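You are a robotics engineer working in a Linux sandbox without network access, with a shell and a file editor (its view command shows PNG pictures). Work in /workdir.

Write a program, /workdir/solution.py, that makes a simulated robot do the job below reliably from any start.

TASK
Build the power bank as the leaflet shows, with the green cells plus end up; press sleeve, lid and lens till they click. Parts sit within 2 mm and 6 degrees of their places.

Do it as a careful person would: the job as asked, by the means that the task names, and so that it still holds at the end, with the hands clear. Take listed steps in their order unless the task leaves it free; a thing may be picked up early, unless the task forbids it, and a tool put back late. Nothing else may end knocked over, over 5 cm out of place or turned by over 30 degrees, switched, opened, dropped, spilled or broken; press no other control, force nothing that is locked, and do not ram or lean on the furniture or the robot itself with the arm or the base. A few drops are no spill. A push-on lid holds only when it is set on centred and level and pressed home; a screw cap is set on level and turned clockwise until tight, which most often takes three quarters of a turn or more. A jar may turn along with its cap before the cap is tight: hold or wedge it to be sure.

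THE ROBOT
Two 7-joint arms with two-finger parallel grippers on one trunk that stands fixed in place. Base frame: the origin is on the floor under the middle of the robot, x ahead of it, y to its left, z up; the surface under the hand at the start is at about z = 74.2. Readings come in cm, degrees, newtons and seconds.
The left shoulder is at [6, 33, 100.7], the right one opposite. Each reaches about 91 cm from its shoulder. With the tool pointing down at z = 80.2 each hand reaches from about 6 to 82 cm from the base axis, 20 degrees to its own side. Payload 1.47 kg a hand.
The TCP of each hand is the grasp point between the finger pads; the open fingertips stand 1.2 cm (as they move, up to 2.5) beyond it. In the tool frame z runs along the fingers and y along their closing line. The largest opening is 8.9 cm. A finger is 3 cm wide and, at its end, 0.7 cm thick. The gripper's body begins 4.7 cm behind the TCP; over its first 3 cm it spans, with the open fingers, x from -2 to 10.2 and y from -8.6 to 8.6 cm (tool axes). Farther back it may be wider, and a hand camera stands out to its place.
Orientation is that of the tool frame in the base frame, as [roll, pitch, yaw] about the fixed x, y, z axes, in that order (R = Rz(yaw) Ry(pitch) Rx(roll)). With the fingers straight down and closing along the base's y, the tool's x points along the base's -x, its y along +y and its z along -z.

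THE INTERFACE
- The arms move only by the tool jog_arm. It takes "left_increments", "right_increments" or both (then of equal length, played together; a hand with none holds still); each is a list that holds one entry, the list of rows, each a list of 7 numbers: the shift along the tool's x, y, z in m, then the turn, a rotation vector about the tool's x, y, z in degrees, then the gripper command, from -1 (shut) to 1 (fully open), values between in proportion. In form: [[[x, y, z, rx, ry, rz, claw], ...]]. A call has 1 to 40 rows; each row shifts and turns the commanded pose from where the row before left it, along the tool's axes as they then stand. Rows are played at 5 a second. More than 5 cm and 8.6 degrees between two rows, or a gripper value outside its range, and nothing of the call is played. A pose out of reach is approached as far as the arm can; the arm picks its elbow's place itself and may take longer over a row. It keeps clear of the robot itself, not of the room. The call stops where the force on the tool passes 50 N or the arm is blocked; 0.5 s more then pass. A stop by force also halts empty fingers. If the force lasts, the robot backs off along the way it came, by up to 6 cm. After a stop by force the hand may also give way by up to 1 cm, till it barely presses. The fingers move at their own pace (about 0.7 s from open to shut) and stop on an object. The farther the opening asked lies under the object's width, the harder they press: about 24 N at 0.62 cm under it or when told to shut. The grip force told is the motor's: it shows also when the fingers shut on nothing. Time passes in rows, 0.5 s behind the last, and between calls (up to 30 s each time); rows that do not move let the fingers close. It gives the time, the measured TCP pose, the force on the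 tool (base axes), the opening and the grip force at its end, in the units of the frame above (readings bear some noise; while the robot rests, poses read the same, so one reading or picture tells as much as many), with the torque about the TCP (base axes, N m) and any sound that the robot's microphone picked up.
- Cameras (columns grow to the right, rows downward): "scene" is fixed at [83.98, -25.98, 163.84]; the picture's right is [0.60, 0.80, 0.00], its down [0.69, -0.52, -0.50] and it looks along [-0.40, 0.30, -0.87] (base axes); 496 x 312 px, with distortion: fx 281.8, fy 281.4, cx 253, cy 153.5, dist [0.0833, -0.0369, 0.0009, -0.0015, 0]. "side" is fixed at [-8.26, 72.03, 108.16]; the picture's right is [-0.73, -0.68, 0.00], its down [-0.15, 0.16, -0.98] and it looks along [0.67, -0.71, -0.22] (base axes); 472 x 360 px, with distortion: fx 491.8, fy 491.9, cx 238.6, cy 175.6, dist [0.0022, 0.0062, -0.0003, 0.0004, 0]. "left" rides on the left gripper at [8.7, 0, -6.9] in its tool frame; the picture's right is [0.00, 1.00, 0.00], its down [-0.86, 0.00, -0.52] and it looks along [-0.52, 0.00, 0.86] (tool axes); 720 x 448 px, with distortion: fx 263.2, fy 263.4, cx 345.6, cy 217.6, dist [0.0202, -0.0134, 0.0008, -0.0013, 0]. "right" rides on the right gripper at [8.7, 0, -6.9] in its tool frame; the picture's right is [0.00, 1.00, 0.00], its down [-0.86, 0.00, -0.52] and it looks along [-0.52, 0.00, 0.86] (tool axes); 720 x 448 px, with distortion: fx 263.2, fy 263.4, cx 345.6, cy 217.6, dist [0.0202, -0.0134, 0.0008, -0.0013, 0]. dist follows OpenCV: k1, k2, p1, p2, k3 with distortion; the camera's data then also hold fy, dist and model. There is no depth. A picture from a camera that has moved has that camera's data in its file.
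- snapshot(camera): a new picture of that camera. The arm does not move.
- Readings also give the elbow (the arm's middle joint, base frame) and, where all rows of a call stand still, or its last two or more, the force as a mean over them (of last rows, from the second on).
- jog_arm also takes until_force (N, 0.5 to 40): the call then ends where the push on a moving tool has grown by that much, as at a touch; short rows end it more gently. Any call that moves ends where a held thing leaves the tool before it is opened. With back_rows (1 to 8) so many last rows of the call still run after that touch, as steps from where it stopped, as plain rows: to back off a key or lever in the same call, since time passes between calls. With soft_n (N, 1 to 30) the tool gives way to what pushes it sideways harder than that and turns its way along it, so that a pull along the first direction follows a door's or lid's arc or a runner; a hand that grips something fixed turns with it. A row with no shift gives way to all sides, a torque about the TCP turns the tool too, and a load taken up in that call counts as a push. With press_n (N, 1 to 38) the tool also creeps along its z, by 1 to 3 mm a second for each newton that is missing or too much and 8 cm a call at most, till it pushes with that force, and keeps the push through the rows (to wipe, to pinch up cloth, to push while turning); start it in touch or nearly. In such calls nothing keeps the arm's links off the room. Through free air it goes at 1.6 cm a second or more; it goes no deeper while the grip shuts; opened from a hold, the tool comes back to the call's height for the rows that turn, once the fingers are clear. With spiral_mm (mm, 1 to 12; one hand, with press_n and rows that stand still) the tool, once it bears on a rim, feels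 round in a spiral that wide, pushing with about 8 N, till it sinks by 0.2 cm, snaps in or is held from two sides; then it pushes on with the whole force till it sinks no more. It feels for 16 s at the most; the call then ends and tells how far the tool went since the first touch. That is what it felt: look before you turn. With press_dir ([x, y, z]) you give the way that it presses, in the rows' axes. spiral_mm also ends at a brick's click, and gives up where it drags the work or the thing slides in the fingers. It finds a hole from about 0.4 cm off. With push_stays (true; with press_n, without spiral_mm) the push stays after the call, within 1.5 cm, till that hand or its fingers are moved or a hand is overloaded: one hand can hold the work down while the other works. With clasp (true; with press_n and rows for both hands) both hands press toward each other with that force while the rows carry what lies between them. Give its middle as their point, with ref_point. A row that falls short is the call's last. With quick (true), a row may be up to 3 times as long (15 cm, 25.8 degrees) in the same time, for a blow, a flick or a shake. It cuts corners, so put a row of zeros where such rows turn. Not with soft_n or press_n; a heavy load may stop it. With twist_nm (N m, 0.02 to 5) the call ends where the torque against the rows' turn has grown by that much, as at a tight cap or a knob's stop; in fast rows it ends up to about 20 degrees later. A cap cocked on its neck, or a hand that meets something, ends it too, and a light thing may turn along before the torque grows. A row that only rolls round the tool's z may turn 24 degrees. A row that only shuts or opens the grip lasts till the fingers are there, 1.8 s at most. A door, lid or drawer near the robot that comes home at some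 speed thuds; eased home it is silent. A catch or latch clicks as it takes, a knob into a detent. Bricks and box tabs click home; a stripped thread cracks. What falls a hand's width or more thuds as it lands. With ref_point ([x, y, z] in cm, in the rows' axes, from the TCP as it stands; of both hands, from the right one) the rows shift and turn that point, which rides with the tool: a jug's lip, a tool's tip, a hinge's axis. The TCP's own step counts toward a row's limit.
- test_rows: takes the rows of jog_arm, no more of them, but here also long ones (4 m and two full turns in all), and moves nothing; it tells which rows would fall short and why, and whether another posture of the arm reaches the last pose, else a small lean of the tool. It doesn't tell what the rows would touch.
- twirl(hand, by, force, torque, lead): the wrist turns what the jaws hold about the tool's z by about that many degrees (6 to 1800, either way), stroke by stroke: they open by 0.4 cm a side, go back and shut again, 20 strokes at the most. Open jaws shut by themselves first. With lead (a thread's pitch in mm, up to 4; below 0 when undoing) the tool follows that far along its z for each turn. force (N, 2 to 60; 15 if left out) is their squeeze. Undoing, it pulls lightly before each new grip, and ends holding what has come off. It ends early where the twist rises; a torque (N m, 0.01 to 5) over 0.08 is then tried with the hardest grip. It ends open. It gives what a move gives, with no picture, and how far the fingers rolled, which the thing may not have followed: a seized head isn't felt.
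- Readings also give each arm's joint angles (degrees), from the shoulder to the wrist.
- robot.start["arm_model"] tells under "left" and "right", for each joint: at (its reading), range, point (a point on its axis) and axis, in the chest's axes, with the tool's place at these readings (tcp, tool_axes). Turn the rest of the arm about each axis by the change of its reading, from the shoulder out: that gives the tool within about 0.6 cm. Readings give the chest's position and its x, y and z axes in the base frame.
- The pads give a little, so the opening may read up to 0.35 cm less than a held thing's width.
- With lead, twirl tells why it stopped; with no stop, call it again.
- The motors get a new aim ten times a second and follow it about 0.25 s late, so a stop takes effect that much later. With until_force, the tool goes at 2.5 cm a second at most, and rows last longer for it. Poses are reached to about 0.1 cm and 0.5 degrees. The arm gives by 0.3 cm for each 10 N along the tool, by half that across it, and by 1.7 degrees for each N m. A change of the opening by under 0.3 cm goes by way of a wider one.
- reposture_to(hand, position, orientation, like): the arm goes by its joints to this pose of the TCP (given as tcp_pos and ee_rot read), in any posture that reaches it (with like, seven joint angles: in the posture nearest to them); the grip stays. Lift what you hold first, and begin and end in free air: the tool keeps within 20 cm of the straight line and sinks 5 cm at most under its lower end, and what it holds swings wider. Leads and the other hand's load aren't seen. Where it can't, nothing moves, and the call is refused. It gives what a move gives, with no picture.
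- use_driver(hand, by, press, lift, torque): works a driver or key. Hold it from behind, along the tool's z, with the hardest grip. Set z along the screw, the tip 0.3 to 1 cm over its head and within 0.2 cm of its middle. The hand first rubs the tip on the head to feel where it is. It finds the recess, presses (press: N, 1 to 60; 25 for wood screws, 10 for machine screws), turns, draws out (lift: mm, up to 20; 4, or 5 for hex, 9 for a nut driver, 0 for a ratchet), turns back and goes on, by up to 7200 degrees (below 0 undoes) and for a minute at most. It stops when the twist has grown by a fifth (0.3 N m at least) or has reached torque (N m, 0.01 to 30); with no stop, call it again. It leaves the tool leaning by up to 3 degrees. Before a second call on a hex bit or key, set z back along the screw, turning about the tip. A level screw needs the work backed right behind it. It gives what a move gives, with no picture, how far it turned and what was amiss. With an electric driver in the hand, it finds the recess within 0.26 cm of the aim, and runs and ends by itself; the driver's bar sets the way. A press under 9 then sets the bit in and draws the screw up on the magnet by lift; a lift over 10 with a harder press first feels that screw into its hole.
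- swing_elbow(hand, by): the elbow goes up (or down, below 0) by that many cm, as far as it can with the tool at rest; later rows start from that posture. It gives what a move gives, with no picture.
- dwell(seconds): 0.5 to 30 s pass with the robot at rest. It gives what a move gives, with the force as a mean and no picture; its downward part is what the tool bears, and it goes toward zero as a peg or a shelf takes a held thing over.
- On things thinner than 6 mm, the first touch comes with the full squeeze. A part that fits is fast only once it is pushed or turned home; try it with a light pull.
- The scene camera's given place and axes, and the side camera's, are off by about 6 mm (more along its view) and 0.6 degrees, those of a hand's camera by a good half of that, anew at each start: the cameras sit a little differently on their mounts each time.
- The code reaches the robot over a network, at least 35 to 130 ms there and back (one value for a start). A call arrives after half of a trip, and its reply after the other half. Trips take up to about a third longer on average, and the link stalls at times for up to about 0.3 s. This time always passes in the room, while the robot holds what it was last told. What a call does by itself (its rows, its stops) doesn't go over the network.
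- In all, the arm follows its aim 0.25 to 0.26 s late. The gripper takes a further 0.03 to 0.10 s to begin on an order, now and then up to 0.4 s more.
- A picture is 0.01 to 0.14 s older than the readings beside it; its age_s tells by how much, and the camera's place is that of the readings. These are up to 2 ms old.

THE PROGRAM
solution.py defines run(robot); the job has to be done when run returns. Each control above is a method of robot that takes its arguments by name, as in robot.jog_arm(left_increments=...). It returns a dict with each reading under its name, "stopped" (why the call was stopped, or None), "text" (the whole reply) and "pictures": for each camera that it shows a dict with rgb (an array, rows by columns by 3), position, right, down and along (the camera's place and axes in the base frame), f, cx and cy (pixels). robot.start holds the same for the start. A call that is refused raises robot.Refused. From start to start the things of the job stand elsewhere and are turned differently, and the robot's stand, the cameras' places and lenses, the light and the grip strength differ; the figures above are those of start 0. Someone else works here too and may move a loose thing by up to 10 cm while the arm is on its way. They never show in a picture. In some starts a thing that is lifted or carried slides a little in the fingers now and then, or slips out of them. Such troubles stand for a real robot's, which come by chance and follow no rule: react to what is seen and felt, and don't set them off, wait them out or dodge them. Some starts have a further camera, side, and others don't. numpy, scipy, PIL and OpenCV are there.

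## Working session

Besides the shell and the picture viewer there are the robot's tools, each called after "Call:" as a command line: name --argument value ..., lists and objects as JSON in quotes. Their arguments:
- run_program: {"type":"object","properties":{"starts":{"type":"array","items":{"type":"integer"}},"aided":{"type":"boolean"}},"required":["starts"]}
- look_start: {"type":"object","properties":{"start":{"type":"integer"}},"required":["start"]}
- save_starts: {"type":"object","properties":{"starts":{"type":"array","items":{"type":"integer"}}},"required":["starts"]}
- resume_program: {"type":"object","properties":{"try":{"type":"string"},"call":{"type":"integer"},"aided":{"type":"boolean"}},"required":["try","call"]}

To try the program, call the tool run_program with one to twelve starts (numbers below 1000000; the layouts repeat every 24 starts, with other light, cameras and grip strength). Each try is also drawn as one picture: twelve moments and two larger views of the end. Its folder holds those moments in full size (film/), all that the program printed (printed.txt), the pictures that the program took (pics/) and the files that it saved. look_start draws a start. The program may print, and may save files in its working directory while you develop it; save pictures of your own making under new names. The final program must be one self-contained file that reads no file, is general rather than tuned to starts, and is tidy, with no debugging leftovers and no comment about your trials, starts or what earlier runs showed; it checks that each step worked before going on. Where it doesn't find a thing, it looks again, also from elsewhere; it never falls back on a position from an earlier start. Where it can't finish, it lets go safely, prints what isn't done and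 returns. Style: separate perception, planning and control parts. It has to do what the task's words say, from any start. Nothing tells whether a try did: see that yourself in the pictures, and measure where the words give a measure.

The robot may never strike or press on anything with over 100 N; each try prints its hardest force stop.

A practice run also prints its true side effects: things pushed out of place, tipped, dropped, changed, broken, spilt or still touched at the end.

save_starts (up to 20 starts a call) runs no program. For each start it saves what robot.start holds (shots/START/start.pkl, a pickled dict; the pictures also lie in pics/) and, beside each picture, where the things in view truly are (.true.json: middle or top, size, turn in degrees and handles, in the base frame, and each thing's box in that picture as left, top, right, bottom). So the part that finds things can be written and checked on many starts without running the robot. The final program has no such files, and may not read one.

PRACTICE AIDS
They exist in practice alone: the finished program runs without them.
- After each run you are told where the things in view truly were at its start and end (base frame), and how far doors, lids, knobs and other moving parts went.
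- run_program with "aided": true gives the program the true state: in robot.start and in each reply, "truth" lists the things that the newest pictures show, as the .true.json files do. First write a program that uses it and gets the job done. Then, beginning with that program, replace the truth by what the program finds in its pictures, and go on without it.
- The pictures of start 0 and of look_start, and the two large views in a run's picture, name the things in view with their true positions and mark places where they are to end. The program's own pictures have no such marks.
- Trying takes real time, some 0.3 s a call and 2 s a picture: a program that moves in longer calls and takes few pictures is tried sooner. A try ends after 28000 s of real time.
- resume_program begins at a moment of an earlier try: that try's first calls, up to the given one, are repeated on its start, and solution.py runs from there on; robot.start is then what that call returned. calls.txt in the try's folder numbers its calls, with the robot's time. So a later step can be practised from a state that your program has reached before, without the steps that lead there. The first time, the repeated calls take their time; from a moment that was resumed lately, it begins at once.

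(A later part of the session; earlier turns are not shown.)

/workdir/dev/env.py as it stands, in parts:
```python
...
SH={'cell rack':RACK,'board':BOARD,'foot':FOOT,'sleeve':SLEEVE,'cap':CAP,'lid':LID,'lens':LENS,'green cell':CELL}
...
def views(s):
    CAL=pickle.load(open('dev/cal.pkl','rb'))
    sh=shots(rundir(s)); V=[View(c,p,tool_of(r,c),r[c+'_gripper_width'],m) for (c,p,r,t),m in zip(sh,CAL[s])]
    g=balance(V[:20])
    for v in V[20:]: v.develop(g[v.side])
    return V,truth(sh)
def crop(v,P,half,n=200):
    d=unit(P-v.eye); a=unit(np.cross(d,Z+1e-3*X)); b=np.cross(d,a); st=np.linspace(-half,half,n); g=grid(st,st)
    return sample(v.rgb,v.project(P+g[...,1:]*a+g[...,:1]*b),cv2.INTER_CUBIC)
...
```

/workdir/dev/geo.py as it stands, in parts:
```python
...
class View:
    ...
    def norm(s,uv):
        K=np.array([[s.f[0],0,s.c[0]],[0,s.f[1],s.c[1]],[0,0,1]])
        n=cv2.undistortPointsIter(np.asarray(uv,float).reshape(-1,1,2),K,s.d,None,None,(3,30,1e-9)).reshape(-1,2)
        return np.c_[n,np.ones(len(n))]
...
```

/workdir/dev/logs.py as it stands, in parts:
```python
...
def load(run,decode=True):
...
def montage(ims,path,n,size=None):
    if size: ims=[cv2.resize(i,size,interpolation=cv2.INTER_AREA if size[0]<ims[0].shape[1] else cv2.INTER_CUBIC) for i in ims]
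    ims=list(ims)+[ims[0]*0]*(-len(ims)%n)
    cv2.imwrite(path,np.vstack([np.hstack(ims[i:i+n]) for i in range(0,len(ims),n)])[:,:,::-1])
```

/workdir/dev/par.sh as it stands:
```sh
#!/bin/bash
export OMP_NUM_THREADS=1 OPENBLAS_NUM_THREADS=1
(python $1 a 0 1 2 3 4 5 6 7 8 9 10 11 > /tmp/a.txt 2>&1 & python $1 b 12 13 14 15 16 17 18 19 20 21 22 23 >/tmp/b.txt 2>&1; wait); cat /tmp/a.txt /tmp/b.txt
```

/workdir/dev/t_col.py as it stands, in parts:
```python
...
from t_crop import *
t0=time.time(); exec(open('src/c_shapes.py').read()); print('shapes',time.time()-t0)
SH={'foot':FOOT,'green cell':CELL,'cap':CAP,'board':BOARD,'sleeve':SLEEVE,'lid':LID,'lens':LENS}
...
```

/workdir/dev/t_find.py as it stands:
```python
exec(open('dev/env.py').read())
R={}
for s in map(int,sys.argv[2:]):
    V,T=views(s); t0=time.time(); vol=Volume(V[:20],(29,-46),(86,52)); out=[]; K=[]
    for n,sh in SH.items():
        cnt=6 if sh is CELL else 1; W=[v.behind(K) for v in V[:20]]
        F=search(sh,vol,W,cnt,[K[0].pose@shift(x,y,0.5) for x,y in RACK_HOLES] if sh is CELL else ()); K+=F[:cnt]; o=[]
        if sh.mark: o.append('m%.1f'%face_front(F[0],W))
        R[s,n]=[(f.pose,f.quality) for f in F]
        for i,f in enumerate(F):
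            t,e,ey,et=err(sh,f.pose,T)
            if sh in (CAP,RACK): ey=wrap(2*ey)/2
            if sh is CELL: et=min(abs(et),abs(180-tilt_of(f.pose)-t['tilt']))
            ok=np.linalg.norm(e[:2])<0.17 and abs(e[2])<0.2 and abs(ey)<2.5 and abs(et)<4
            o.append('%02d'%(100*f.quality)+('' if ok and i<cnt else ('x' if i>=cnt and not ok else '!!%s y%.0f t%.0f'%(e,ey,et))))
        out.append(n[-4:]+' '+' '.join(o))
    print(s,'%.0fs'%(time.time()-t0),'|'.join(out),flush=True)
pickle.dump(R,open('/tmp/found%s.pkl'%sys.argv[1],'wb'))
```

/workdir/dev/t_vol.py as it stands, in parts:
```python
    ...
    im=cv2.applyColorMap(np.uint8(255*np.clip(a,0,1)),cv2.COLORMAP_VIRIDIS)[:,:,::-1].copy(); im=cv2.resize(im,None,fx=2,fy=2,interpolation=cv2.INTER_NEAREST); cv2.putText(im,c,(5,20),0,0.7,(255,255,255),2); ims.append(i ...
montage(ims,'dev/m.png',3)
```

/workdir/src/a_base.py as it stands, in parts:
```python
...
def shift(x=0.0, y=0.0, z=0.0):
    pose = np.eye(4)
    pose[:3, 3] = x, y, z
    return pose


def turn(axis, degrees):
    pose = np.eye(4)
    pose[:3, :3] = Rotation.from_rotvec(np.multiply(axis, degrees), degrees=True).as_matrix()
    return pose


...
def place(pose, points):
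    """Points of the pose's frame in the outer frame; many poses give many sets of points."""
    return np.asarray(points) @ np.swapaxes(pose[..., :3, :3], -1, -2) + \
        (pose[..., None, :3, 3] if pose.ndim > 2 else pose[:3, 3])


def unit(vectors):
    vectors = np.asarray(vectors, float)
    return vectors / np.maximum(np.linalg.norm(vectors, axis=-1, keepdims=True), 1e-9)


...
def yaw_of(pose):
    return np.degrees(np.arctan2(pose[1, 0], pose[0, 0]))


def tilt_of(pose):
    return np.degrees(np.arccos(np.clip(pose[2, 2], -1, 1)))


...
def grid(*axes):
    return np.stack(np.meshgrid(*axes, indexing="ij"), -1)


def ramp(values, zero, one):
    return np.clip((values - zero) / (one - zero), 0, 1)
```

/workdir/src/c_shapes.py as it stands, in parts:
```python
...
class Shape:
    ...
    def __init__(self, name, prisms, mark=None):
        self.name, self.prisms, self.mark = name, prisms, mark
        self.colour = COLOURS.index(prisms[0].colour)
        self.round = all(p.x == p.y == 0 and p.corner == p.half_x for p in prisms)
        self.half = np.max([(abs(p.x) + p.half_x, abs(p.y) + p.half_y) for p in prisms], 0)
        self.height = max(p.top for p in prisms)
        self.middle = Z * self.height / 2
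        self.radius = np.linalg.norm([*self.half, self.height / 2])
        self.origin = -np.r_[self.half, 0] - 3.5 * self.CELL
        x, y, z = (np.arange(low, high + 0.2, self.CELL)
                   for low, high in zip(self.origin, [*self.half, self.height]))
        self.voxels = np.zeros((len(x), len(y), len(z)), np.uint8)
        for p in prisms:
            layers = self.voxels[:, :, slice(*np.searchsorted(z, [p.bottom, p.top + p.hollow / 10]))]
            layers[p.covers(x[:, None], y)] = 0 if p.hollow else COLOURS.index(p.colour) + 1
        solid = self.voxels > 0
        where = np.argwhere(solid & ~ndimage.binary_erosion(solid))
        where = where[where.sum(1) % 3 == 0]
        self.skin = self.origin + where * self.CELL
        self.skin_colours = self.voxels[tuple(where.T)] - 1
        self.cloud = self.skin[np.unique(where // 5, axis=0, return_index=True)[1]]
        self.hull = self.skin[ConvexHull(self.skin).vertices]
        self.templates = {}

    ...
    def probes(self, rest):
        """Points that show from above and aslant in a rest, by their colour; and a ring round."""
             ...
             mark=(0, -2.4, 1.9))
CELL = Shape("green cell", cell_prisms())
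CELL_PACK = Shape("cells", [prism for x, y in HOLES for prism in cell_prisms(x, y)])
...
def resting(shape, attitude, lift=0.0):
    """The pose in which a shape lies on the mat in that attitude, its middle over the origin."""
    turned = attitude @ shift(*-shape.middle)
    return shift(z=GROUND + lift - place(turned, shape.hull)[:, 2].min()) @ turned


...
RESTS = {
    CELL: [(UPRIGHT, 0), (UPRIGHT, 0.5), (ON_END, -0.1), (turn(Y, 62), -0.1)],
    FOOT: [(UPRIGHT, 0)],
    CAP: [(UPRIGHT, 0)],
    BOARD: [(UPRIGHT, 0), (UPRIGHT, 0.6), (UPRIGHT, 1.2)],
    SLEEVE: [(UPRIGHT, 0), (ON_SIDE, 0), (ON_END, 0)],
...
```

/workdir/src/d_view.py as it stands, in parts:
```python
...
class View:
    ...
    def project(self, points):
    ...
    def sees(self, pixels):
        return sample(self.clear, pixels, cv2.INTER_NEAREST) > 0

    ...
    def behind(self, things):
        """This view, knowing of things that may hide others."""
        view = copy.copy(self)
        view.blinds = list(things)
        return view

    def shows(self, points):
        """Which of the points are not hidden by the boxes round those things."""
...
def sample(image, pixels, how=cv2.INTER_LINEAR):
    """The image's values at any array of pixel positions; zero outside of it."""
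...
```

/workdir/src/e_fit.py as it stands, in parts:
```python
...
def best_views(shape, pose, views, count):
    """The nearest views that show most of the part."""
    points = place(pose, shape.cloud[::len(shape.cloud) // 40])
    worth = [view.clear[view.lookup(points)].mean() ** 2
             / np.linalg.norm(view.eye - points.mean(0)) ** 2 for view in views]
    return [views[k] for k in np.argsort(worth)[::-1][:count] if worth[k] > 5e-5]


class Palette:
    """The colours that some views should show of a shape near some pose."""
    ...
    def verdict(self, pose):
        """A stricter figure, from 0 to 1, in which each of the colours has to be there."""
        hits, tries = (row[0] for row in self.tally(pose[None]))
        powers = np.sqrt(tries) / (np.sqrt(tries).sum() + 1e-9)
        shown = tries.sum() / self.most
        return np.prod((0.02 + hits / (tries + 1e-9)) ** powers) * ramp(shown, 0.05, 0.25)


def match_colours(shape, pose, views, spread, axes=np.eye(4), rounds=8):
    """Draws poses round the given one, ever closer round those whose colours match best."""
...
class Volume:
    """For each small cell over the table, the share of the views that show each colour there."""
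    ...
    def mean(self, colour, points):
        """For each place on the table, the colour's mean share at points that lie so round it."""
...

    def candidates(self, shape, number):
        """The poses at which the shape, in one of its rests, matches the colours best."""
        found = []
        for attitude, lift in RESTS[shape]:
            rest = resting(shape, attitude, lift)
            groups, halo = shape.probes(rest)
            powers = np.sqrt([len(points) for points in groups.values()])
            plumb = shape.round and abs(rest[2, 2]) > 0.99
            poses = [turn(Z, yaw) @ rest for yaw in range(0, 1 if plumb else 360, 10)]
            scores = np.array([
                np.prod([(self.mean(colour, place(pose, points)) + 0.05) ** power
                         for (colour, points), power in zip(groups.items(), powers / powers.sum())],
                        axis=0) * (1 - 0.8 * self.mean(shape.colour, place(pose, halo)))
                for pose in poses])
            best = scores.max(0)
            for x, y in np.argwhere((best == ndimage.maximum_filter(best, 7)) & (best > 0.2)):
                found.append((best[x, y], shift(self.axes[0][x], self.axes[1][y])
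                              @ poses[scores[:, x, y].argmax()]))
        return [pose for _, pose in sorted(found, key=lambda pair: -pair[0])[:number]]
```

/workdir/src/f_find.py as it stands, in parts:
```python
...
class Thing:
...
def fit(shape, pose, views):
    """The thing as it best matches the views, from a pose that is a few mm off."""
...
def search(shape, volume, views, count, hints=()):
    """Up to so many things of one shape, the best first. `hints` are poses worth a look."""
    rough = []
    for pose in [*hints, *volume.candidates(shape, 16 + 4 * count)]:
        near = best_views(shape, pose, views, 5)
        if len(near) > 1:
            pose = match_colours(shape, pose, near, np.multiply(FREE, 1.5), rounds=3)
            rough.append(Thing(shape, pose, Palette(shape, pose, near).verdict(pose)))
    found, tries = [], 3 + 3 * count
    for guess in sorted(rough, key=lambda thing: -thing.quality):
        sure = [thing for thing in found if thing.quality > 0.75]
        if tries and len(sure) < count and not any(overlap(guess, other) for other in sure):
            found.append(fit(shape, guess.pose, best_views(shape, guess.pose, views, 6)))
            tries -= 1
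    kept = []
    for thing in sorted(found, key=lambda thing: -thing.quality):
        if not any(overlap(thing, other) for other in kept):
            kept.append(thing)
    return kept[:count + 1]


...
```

```bash
cd /workdir; python - <<'E'
s=open('src/e_fit.py').read()
a=s.index('    def candidates(self')
s=s[:a]+'''    def candidates(self, shape, number):
        """The poses at which the shape matches the colours best: so many for each of its rests."""
        found = []
        for attitude, lift in RESTS[shape]:
            rest = resting(shape, attitude, lift)
            groups, halo = shape.probes(rest)
            powers = np.sqrt([len(points) for points in groups.values()])
            plumb = abs(rest[2, 2]) > 0.99
            period = 1 if plumb and shape.round else 180 if plumb and shape.twofold else 360
            poses = [turn(Z, yaw) @ rest for yaw in range(0, period, 10)]
            scores = np.array([
                np.prod([(self.mean(colour, place(pose, points)) + 0.05) ** power
                         for (colour, points), power in zip(groups.items(), powers / powers.sum())],
                        axis=0) * (1 - 0.8 * self.mean(shape.colour, place(pose, halo)))
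                for pose in poses])
            peaks = np.argwhere((scores == ndimage.maximum_filter(scores, 7, mode="wrap"))
                                & (scores > 0.2))
            found += [shift(self.axes[0][x], self.axes[1][y]) @ poses[k]
                      for k, x, y in peaks[np.argsort(-scores[tuple(peaks.T)])[:number]]]
        return found
'''
open('src/e_fit.py','w').write(s)
s=open('src/c_shapes.py').read()
s=s.replace('''        self.half = np.max(''','''        self.twofold = abs(sum(p.y for p in prisms)) < 0.01
        self.half = np.max(''')
open('src/c_shapes.py','w').write(s)
s=open('src/f_find.py').read()
s=s.replace("volume.candidates(shape, 16 + 4 * count)","volume.candidates(shape, 8 + 2 * count)").replace("found, tries = [], 3 + 3 * count","found, tries = [], 7 + 3 * count")
open('src/f_find.py','w').write(s)
E
export OMP_NUM_THREADS=1 OPENBLAS_NUM_THREADS=1; (python dev/t_find.py c 5 6 & python dev/t_find.py d 18 21; wait)
cat > /tmp/t.py <<'E'
exec(open('dev/env.py').read())
R={**pickle.load(open('/tmp/founda.pkl','rb')),**pickle.load(open('/tmp/foundb.pkl','rb')),**pickle.load(open('/tmp/foundc.pkl','rb'))}; ims=[]
for s in (2,3,5,8,9,17,22,23):
    V,T=views(s)
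    for P,q in R[s,'green cell'][:6]:
        if abs(P[2,2])<0.2:
            row=[]
            for end in (0,1):
                E=place(P,Z*6.5*end); n=P[:3,2]*(2*end-1)
                vs=[v for v in V if v.sees(v.project(E[None]))[0]]; vs.sort(key=lambda v:-(unit(v.eye-E)@n)/np.linalg.norm(v.eye-E)**1.0)
                for v in vs[:2]:
                    im=np.uint8(np.clip(crop(v,E,1.3,130)*v.gain,0,255)); cv2.putText(im,'%d %.2f %d'%(s,unit(v.eye-E)@n,np.linalg.norm(v.eye-E)),(2,12),0,0.4,(255,255,0)); row.append(im)
            # unrolled side
            th=np.radians(np.linspace(-110,110,130)); zz=np.linspace(0,6.5,260); up=unit(Z-P[2,2]*P[:3,2]); sd=np.cross(P[:3,2],up)
            N=np.cos(th)[:,None,None]*up+np.sin(th)[:,None,None]*sd; pts=P[:3,3]+0.9*N+zz[None,:,None]*P[:3,2]; acc=0; ws=1e-9
            for v in best_views(CELL,P,V,6):
                px=v.project(pts); w=np.clip((unit(v.eye-pts)*N).sum(-1)-0.35,0,1)**2*v.sees(px)/np.linalg.norm(v.eye-P[:3,3])**4*1e5; acc=acc+w[...,None]*sample(v.rgb,px,cv2.INTER_CUBIC)*v.gain; ws=ws+w
            ims.append(np.hstack([row[0],row[1],np.uint8(np.clip(acc/ws[...,None],0,255)),row[2],row[3]]))
montage(ims,'dev/m.png',2)
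E
python /tmp/t.py
```

```text
18 14s rack 85|oard 80|foot m1.3 91|eeve m0.7 95|cap 95|lid 93|lens 95|cell 95 95 87 85 81 79
5 15s rack 91|oard 66!![-0.06  0.09 -0.22] y-0 t-6 26x|foot m1.2 90|eeve m1.0 94|cap 88|lid 60!![ 7.98 11.29 -0.1 ] y59 t8 54x|lens 84|cell 94 92 89 83 76 76!![ 0.06 -0.04 -0.13] y0 t5
21 11s rack 87|oard 75!![-0.01 -0.03 -0.24] y-1 t-4|foot m0.6 88|eeve m1.0 90|cap 96|lid 93|lens 95|cell 97 97 89 88 80 76
6 16s rack 86|oard 74 26x|foot m1.1 91|eeve m0.6 87|cap 95|lid 96|lens 91|cell 87 85 84 84 79 70 23x
```

View /workdir/dev/m.png

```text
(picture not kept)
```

```bash
cd /workdir; cat >> src/f_find.py <<'E'


def reversed_cell(pose):
    return pose @ shift(z=CELL.height) @ turn(X, 180)


def print_lead(pose, views):
    """Over 0 if the cell's print runs up to the pose's top end, where its plus sign belongs."""
    angles, levels = np.radians(np.arange(0, 360, 6)), np.arange(0.45, 6.1, 0.1)
    outward = np.c_[np.cos(angles), np.sin(angles), 0 * angles]
    points = place(pose, 0.9 * outward[:, None] + np.outer(levels, Z))
    sums, weights = np.zeros((3, len(angles))), np.full(len(angles), 0.05)
    for view in views:
        pixels, sight = view.project(points), view.eye - place(pose, CELL.middle)
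        light = np.log(sample(view.rgb, pixels)[..., 1] + 8.0)
        low, mid, high = light[:, :7].mean(1), light[:, 10:-10].mean(1), light[:, -7:].mean(1)
        steps = np.array([low - high, low - mid, high - mid])
        steps -= (np.roll(steps, 4, 1) + np.roll(steps, -4, 1)) / 2
        clear = view.sees(pixels) & view.shows(points.reshape(-1, 3)).reshape(light.shape)
        facing = ndimage.minimum_filter1d(
            ramp(outward @ (unit(sight) @ pose[:3, :3]), 0.05, 0.8) * clear.all(1), 9, mode="wrap")
        weight = facing ** 2 * (25 / np.linalg.norm(sight)) ** 4
        sums, weights = sums + weight * steps, weights + weight
    across, from_low, from_high = ndimage.uniform_filter1d(sums / weights, 3, mode="wrap")
    return np.minimum(across, from_low).max() - np.minimum(-across, from_high).max()
E
cat > dev/t_pol.py <<'E'
exec(open('dev/env.py').read())
R={**pickle.load(open('/tmp/founda.pkl','rb')),**pickle.load(open('/tmp/foundb.pkl','rb')),**pickle.load(open('/tmp/foundc.pkl','rb'))}
for s in map(int,sys.argv[2:]):
    V,T=views(s); K=[Thing(RACK,R[s,'cell rack'][0][0])]; o=[]
    for P,q in R[s,'green cell'][:6]:
        o.append('t%d:%+.3f/%+.3f'%(tilt_of(P),print_lead(P,[v.behind(K) for v in V[:20]]),print_lead(P,[v.behind(K) for v in V])))
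    print(s,' '.join(o))
E
dev/par.sh dev/t_pol.py
cat > /tmp/t.py <<'E'
exec(open('dev/env.py').read())
V,T=views(5); vol=Volume(V[:20],(29,-46),(86,52)); print([t for t in T if 'lid' in t['name']][0]['centre'],[t for t in T if 'lid' in t['name']][0]['yaw'])
for P in vol.candidates(LID,14):
    near=best_views(LID,P,V[:20],5); Q=match_colours(LID,P,near,np.multiply(FREE,1.5),rounds=3); print(P[:2,3],round(yaw_of(P)),Q[:3,3],round(yaw_of(Q)),round(Palette(LID,Q,near).verdict(Q),2),round(fit(LID,Q,near).quality,2))
E
python /tmp/t.py
```

```text
0 t0:+0.101/+0.105 t0:+0.142/+0.207 t0:+0.125/+0.142 t0:+0.070/+0.098 t0:+0.159/+0.202 t0:+0.078/+0.094
1 t0:+0.174/+0.179 t0:+0.200/+0.193 t0:+0.141/+0.119 t0:+0.168/+0.183 t0:+0.153/+0.157 t0:+0.175/+0.169
2 t0:+0.106/+0.137 t0:+0.000/+0.000 t0:+0.190/+0.191 t89:-0.040/-0.042 t0:+0.129/+0.128 t0:+0.078/+0.120
3 t0:+0.120/+0.137 t0:+0.071/+0.088 t0:+0.023/+0.085 t89:-0.022/-0.027 t0:+0.116/+0.125 t0:+0.122/+0.122
4 t0:+0.122/+0.130 t0:+0.132/+0.137 t0:+0.139/+0.151 t58:+0.100/+0.130 t0:+0.141/+0.140 t0:+0.091/+0.084
5 t0:+0.145/+0.156 t0:+0.166/+0.163 t0:+0.148/+0.155 t0:+0.171/+0.193 t0:+0.128/+0.141 t95:+0.217/+0.178
6 t0:+0.000/+0.000 t0:+0.130/+0.152 t64:-0.002/+0.041 t0:+0.109/+0.138 t0:+0.119/+0.150 t0:+0.073/+0.123
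7 t0:+0.180/+0.174 t0:+0.073/+0.091 t0:+0.120/+0.139 t0:+0.148/+0.155 t0:+0.000/+0.000 t0:+0.142/+0.148
8 t0:+0.111/+0.111 t0:+0.124/+0.187 t0:+0.155/+0.181 t90:+0.134/+0.066 t0:+0.097/+0.170 t0:+0.162/+0.187
9 t89:+0.019/+0.028 t0:+0.063/+0.053 t0:+0.131/+0.148 t0:+0.146/+0.170 t0:+0.153/+0.154 t0:+0.176/+0.176
10 t0:+0.158/+0.165 t0:+0.151/+0.165 t0:+0.065/+0.065 t0:+0.114/+0.148 t0:+0.170/+0.189 t0:+0.185/+0.192
11 t0:+0.133/+0.139 t0:+0.057/+0.048 t0:+0.000/+0.000 t0:+0.121/+0.129 t0:+0.102/+0.169 t0:+0.108/+0.117
12 t0:+0.134/+0.139 t0:+0.133/+0.153 t0:+0.127/+0.140 t0:+0.080/+0.123 t0:+0.058/+0.074 t0:+0.077/+0.094
13 t0:+0.140/+0.145 t0:+0.186/+0.177 t0:+0.184/+0.187 t1:+0.000/+0.000 t0:+0.135/+0.103 t0:+0.000/+0.000
14 t0:+0.213/+0.154 t0:+0.155/+0.159 t0:+0.000/+0.000 t0:+0.150/+0.139 t0:+0.191/+0.186 t0:+0.117/+0.185
15 t0:+0.190/+0.203 t0:+0.157/+0.169 t0:+0.086/+0.133 t0:+0.077/+0.139 t0:+0.124/+0.125 t0:+0.060/+0.105
16 t0:+0.183/+0.205 t0:+0.117/+0.112 t0:+0.157/+0.164 t0:+0.128/+0.126 t0:+0.003/+0.005 t0:+0.099/+0.170
17 t0:+0.140/+0.143 t0:+0.147/+0.207 t0:+0.116/+0.108 t0:+0.118/+0.151 t89:+0.201/+0.156 t0:+0.174/+0.168
18 t0:+0.118/+0.086 t0:+0.122/+0.147 t0:+0.136/+0.143 t0:+0.142/+0.167 t0:+0.168/+0.150 t0:+0.150/+0.138
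19 t0:+0.138/+0.134 t0:+0.000/+0.000 t0:+0.156/+0.179 t0:+0.103/+0.101 t0:+0.096/+0.174 t0:+0.200/+0.199
20 t0:+0.195/+0.209 t0:+0.154/+0.169 t0:+0.210/+0.213 t0:+0.089/+0.144 t0:+0.172/+0.180 t0:+0.124/+0.215
21 t0:+0.131/+0.102 t0:+0.096/+0.099 t1:+0.000/+0.000 t0:+0.132/+0.128 t0:+0.128/+0.152 t0:+0.138/+0.137
22 t0:+0.168/+0.172 t90:+0.069/+0.091 t60:+0.083/+0.122 t0:+0.084/+0.148 t0:+0.088/+0.110 t0:+0.115/+0.113
23 t0:-0.014/+0.090 t0:+0.110/+0.112 t0:+0.132/+0.191 t91:+0.148/+0.140 t0:+0.143/+0.196 t0:+0.172/+0.178
[46.8, -29.5, 74.7] -175.0
[ 54.67 -18.  ] -110 [ 54.75 -18.2   74.3 ] -117 0.77 0.58
[ 54.33 -18.  ] 60 [ 54.66 -18.14  74.41] 61 0.76 0.58
[83.   27.33] 90 [83.46 27.23 74.27] 85 0.7 0.45
[ 83.   -23.33] 90 [ 83.63 -23.34  74.37] 88 0.71 0.49
[ 83.33 -11.33] 90 [ 83.43 -11.36  74.63] 88 0.7 0.48
[ 83. -23.] -90 [ 83.29 -23.31  74.34] -93 0.67 0.52
[43. 49.] 0 [43.38 49.17 73.53] -4 0.62 0.47
[74.33 48.  ] 90 [74.17 48.17 73.87] 89 0.65 0.55
[ 83. -16.] 90 [ 83.39 -16.15  74.55] 87 0.72 0.5
[83.   27.67] -90 [83.33 27.57 74.49] -92 0.66 0.42
[83.   -4.67] 90 [83.15 -4.72 74.53] 89 0.63 0.42
[83.   17.67] -90 [82.88 17.81 74.28] -91 0.66 0.46
[ 83.33 -27.33] -100 [ 83.62 -27.43  74.05] -96 0.69 0.48
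[ 46.67 -29.33] 180 [ 46.72 -29.5   74.49] -175 0.85 0.89
```

```bash
cd /workdir; sed -i 's/volume.candidates(shape, 8 + 2 \* count)/volume.candidates(shape, 30 \/\/ len(RESTS[shape]) + 2 * count)/' src/f_find.py
cat > dev/t_lay.py <<'E'
exec(open('dev/env.py').read())
ims=[]
for s in map(int,sys.argv[2:]):
    V,T=views(s); vol=Volume(V[:20],(26,-52),(100,56)); p=vol.PAD; m=vol.share[0,0,p:-p,p:-p]>0.6
    lab,n=ndimage.label(m); m=lab==np.bincount(lab[m]).argmax(); xs,ys=np.nonzero(m); X0,X1,Y0,Y1=vol.axes[0][xs.min()],vol.axes[0][xs.max()],vol.axes[1][ys.min()],vol.axes[1][ys.max()]
    L=[t for t in T if t['name']=='leaflet'][0]; P=[t for t in T if any(k in t['name'] for k in SH if k!='cell rack')]
    far=sorted(P,key=lambda t:-t['centre'][0])[:2]
    print(s,'mat x %.0f-%.0f y %.0f..%.0f'%(X0,X1,Y0,Y1),'leaf',L['centre'][:2],L['size'],L['yaw'],'base x %.1f'%(L['centre'][0]-L['size'][1]/2),[(t['name'][-5:],t['centre'][:2]) for t in far],sorted({t['name'] for t in T if t not in P}-{'leaflet','cell rack','rusty cell','parts stand'}))
    # top view
    g=grid(np.arange(100,26,-.25),np.arange(60,-56,-.25),[74.2])[:,:,0]; st=[]
    for v in V[:20]:
        px=v.project(g); im=sample(v.rgb,px)*v.gain; im[~v.sees(px)|(np.linalg.norm(g[...,:2]-v.eye[:2],axis=-1)>34)]=np.nan; st.append(im)
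    im=np.uint8(np.clip(np.nan_to_num(np.nanmedian(st,0)),0,255)); im=np.ascontiguousarray(im); cv2.putText(im,str(s),(4,20),0,0.7,(255,0,0),2); ims.append(im)
montage(ims,'dev/lay%s.png'%sys.argv[1],4)
E
dev/par.sh dev/t_lay.py 2>&1 | grep -v -i -e warn -e nanmed; python -c "
import cv2,numpy as np
cv2.imwrite('dev/m.png',np.vstack([cv2.imread('dev/laya.png'),cv2.imread('dev/layb.png')]))"
```

```text
0 mat x 34-71 y -32..33 leaf [82.8, -7.0] [42.0, 19.3, 26.5] -86.0 base x 73.1 [(' cell', [66.0, 18.5]), ('p lid', [65.4, -19.3])] ['blue face plate', 'cross screwdriver']
1 mat x 39-76 y -37..28 leaf [88.6, -7.5] [42.0, 19.3, 26.5] -94.0 base x 78.9 [(' cell', [73.7, 21.5]), ('p lid', [67.0, 3.3])] ['blue face plate', 'cross screwdriver', 'plate screw']
2 mat x 34-71 y -37..28 leaf [85.3, -11.7] [42.0, 19.3, 26.5] -89.0 base x 75.6 [(' cell', [75.6, 16.1]), (' cell', [68.1, -6.3])] ['blue face plate', 'cross screwdriver']
3 mat x 44-81 y -27..38 leaf [95.3, 1.9] [42.0, 19.3, 26.5] -93.0 base x 85.6 [(' cell', [78.1, 14.5]), (' cell', [75.3, -5.0])] ['blue face plate', 'cross screwdriver']
4 mat x 34-71 y -27..38 leaf [84.3, 3.2] [42.0, 19.3, 26.5] -92.0 base x 74.6 [(' foot', [65.6, 14.8]), (' lens', [63.8, 6.7])] ['blue face plate', 'cross screwdriver']
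5 mat x 44-81 y -32..33 leaf [93.5, -6.5] [42.0, 19.3, 26.5] -91.0 base x 83.8 [('leeve', [73.1, 5.6]), (' cell', [72.0, 29.4])] ['blue face plate', 'cross screwdriver']
6 mat x 34-71 y -32..33 leaf [83.2, 0.2] [42.0, 19.3, 26.5] -87.0 base x 73.5 [('leeve', [66.7, -18.8]), ('t cap', [61.4, -3.4])] ['blue face plate', 'cross screwdriver']
7 mat x 39-76 y -37..28 leaf [87.6, -1.2] [42.0, 19.3, 26.5] -94.0 base x 77.9 [(' cell', [66.9, -3.2]), (' cell', [65.0, 19.7])] ['blue face plate', 'cross screwdriver', 'plate screw']
8 mat x 39-76 y -27..38 leaf [90.3, 0.8] [42.0, 19.3, 26.5] -98.0 base x 80.6 [('p lid', [71.9, 6.0]), (' cell', [71.6, 42.7])] ['blue face plate', 'cross screwdriver']
9 mat x 39-76 y -37..28 leaf [90.4, -15.0] [42.0, 19.3, 26.5] -85.0 base x 80.8 [(' cell', [72.7, 11.5]), (' cell', [71.7, 15.7])] ['blue face plate', 'cross screwdriver', 'plate screw']
10 mat x 39-76 y -27..38 leaf [90.4, 13.7] [42.0, 19.3, 26.5] -89.0 base x 80.8 [('t cap', [70.1, -6.8]), ('leeve', [69.2, 10.8])] ['cross screwdriver']
11 mat x 39-76 y -42..23 leaf [87.2, -1.1] [42.0, 19.3, 26.5] -92.0 base x 77.5 [('leeve', [77.0, -39.1]), (' cell', [73.6, 19.5])] ['blue face plate', 'cross screwdriver', 'plate screw']
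12 mat x 34-71 y -32..33 leaf [85.3, -9.7] [42.0, 19.3, 26.5] -89.0 base x 75.6 [('leeve', [67.2, -1.1]), (' cell', [66.1, 29.7])] ['blue face plate', 'cross screwdriver']
13 mat x 39-76 y -32..33 leaf [92.6, 6.8] [42.0, 19.3, 26.5] -89.0 base x 82.9 [(' cell', [73.0, 19.0]), (' lens', [65.0, 11.2])] ['blue face plate', 'cross screwdriver']
14 mat x 39-76 y -37..28 leaf [88.5, -3.9] [42.0, 19.3, 26.5] -93.0 base x 78.8 [('t cap', [72.3, -28.6]), (' cell', [67.9, 0.7])] ['blue face plate', 'cross screwdriver']
15 mat x 44-81 y -27..38 leaf [95.7, 10.2] [42.0, 19.3, 26.5] -97.0 base x 86.0 [(' cell', [77.6, 37.5]), (' cell', [76.4, 0.8])] ['cross screwdriver']
16 mat x 34-71 y -27..38 leaf [85.2, 11.2] [42.0, 19.3, 26.5] -92.0 base x 75.5 [(' cell', [70.6, -0.9]), ('leeve', [68.0, 10.3])] ['cross screwdriver']
17 mat x 39-76 y -37..28 leaf [91.4, -3.0] [42.0, 19.3, 26.5] -89.0 base x 81.8 [('p lid', [74.0, -8.6]), (' cell', [70.4, 14.6])] ['blue face plate', 'cross screwdriver']
18 mat x 49-86 y -42..23 leaf [98.1, -15.8] [42.0, 19.3, 26.5] -88.0 base x 88.4 [('leeve', [80.5, -27.5]), (' cell', [78.7, -0.2])] ['blue face plate', 'cross screwdriver', 'plate screw']
19 mat x 39-76 y -37..28 leaf [88.7, -5.5] [42.0, 19.3, 26.5] -85.0 base x 79.0 [(' lens', [72.9, 15.7]), (' cell', [71.4, -15.1])] ['blue face plate', 'cross screwdriver']
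20 mat x 39-76 y -32..33 leaf [88.0, -2.8] [42.0, 19.3, 26.5] -93.0 base x 78.3 [('p lid', [72.6, -23.5]), (' cell', [70.4, 21.7])] ['blue face plate', 'cross screwdriver']
21 mat x 44-81 y -32..33 leaf [95.3, 0.0] [42.0, 19.3, 26.5] -93.0 base x 85.6 [(' cell', [81.1, 9.1]), (' lens', [69.0, 1.1])] ['blue face plate', 'cross screwdriver']
22 mat x 39-76 y -37..28 leaf [90.2, -7.4] [42.0, 19.3, 26.5] -82.0 base x 80.5 [(' cell', [70.0, 33.2]), (' foot', [68.8, -2.8])] ['blue face plate', 'cross screwdriver']
23 mat x 44-81 y -27..38 leaf [95.9, -3.0] [42.0, 19.3, 26.5] -84.0 base x 86.2 [(' cell', [81.0, 13.1]), ('leeve', [74.0, 9.4])] ['cross screwdriver']
```

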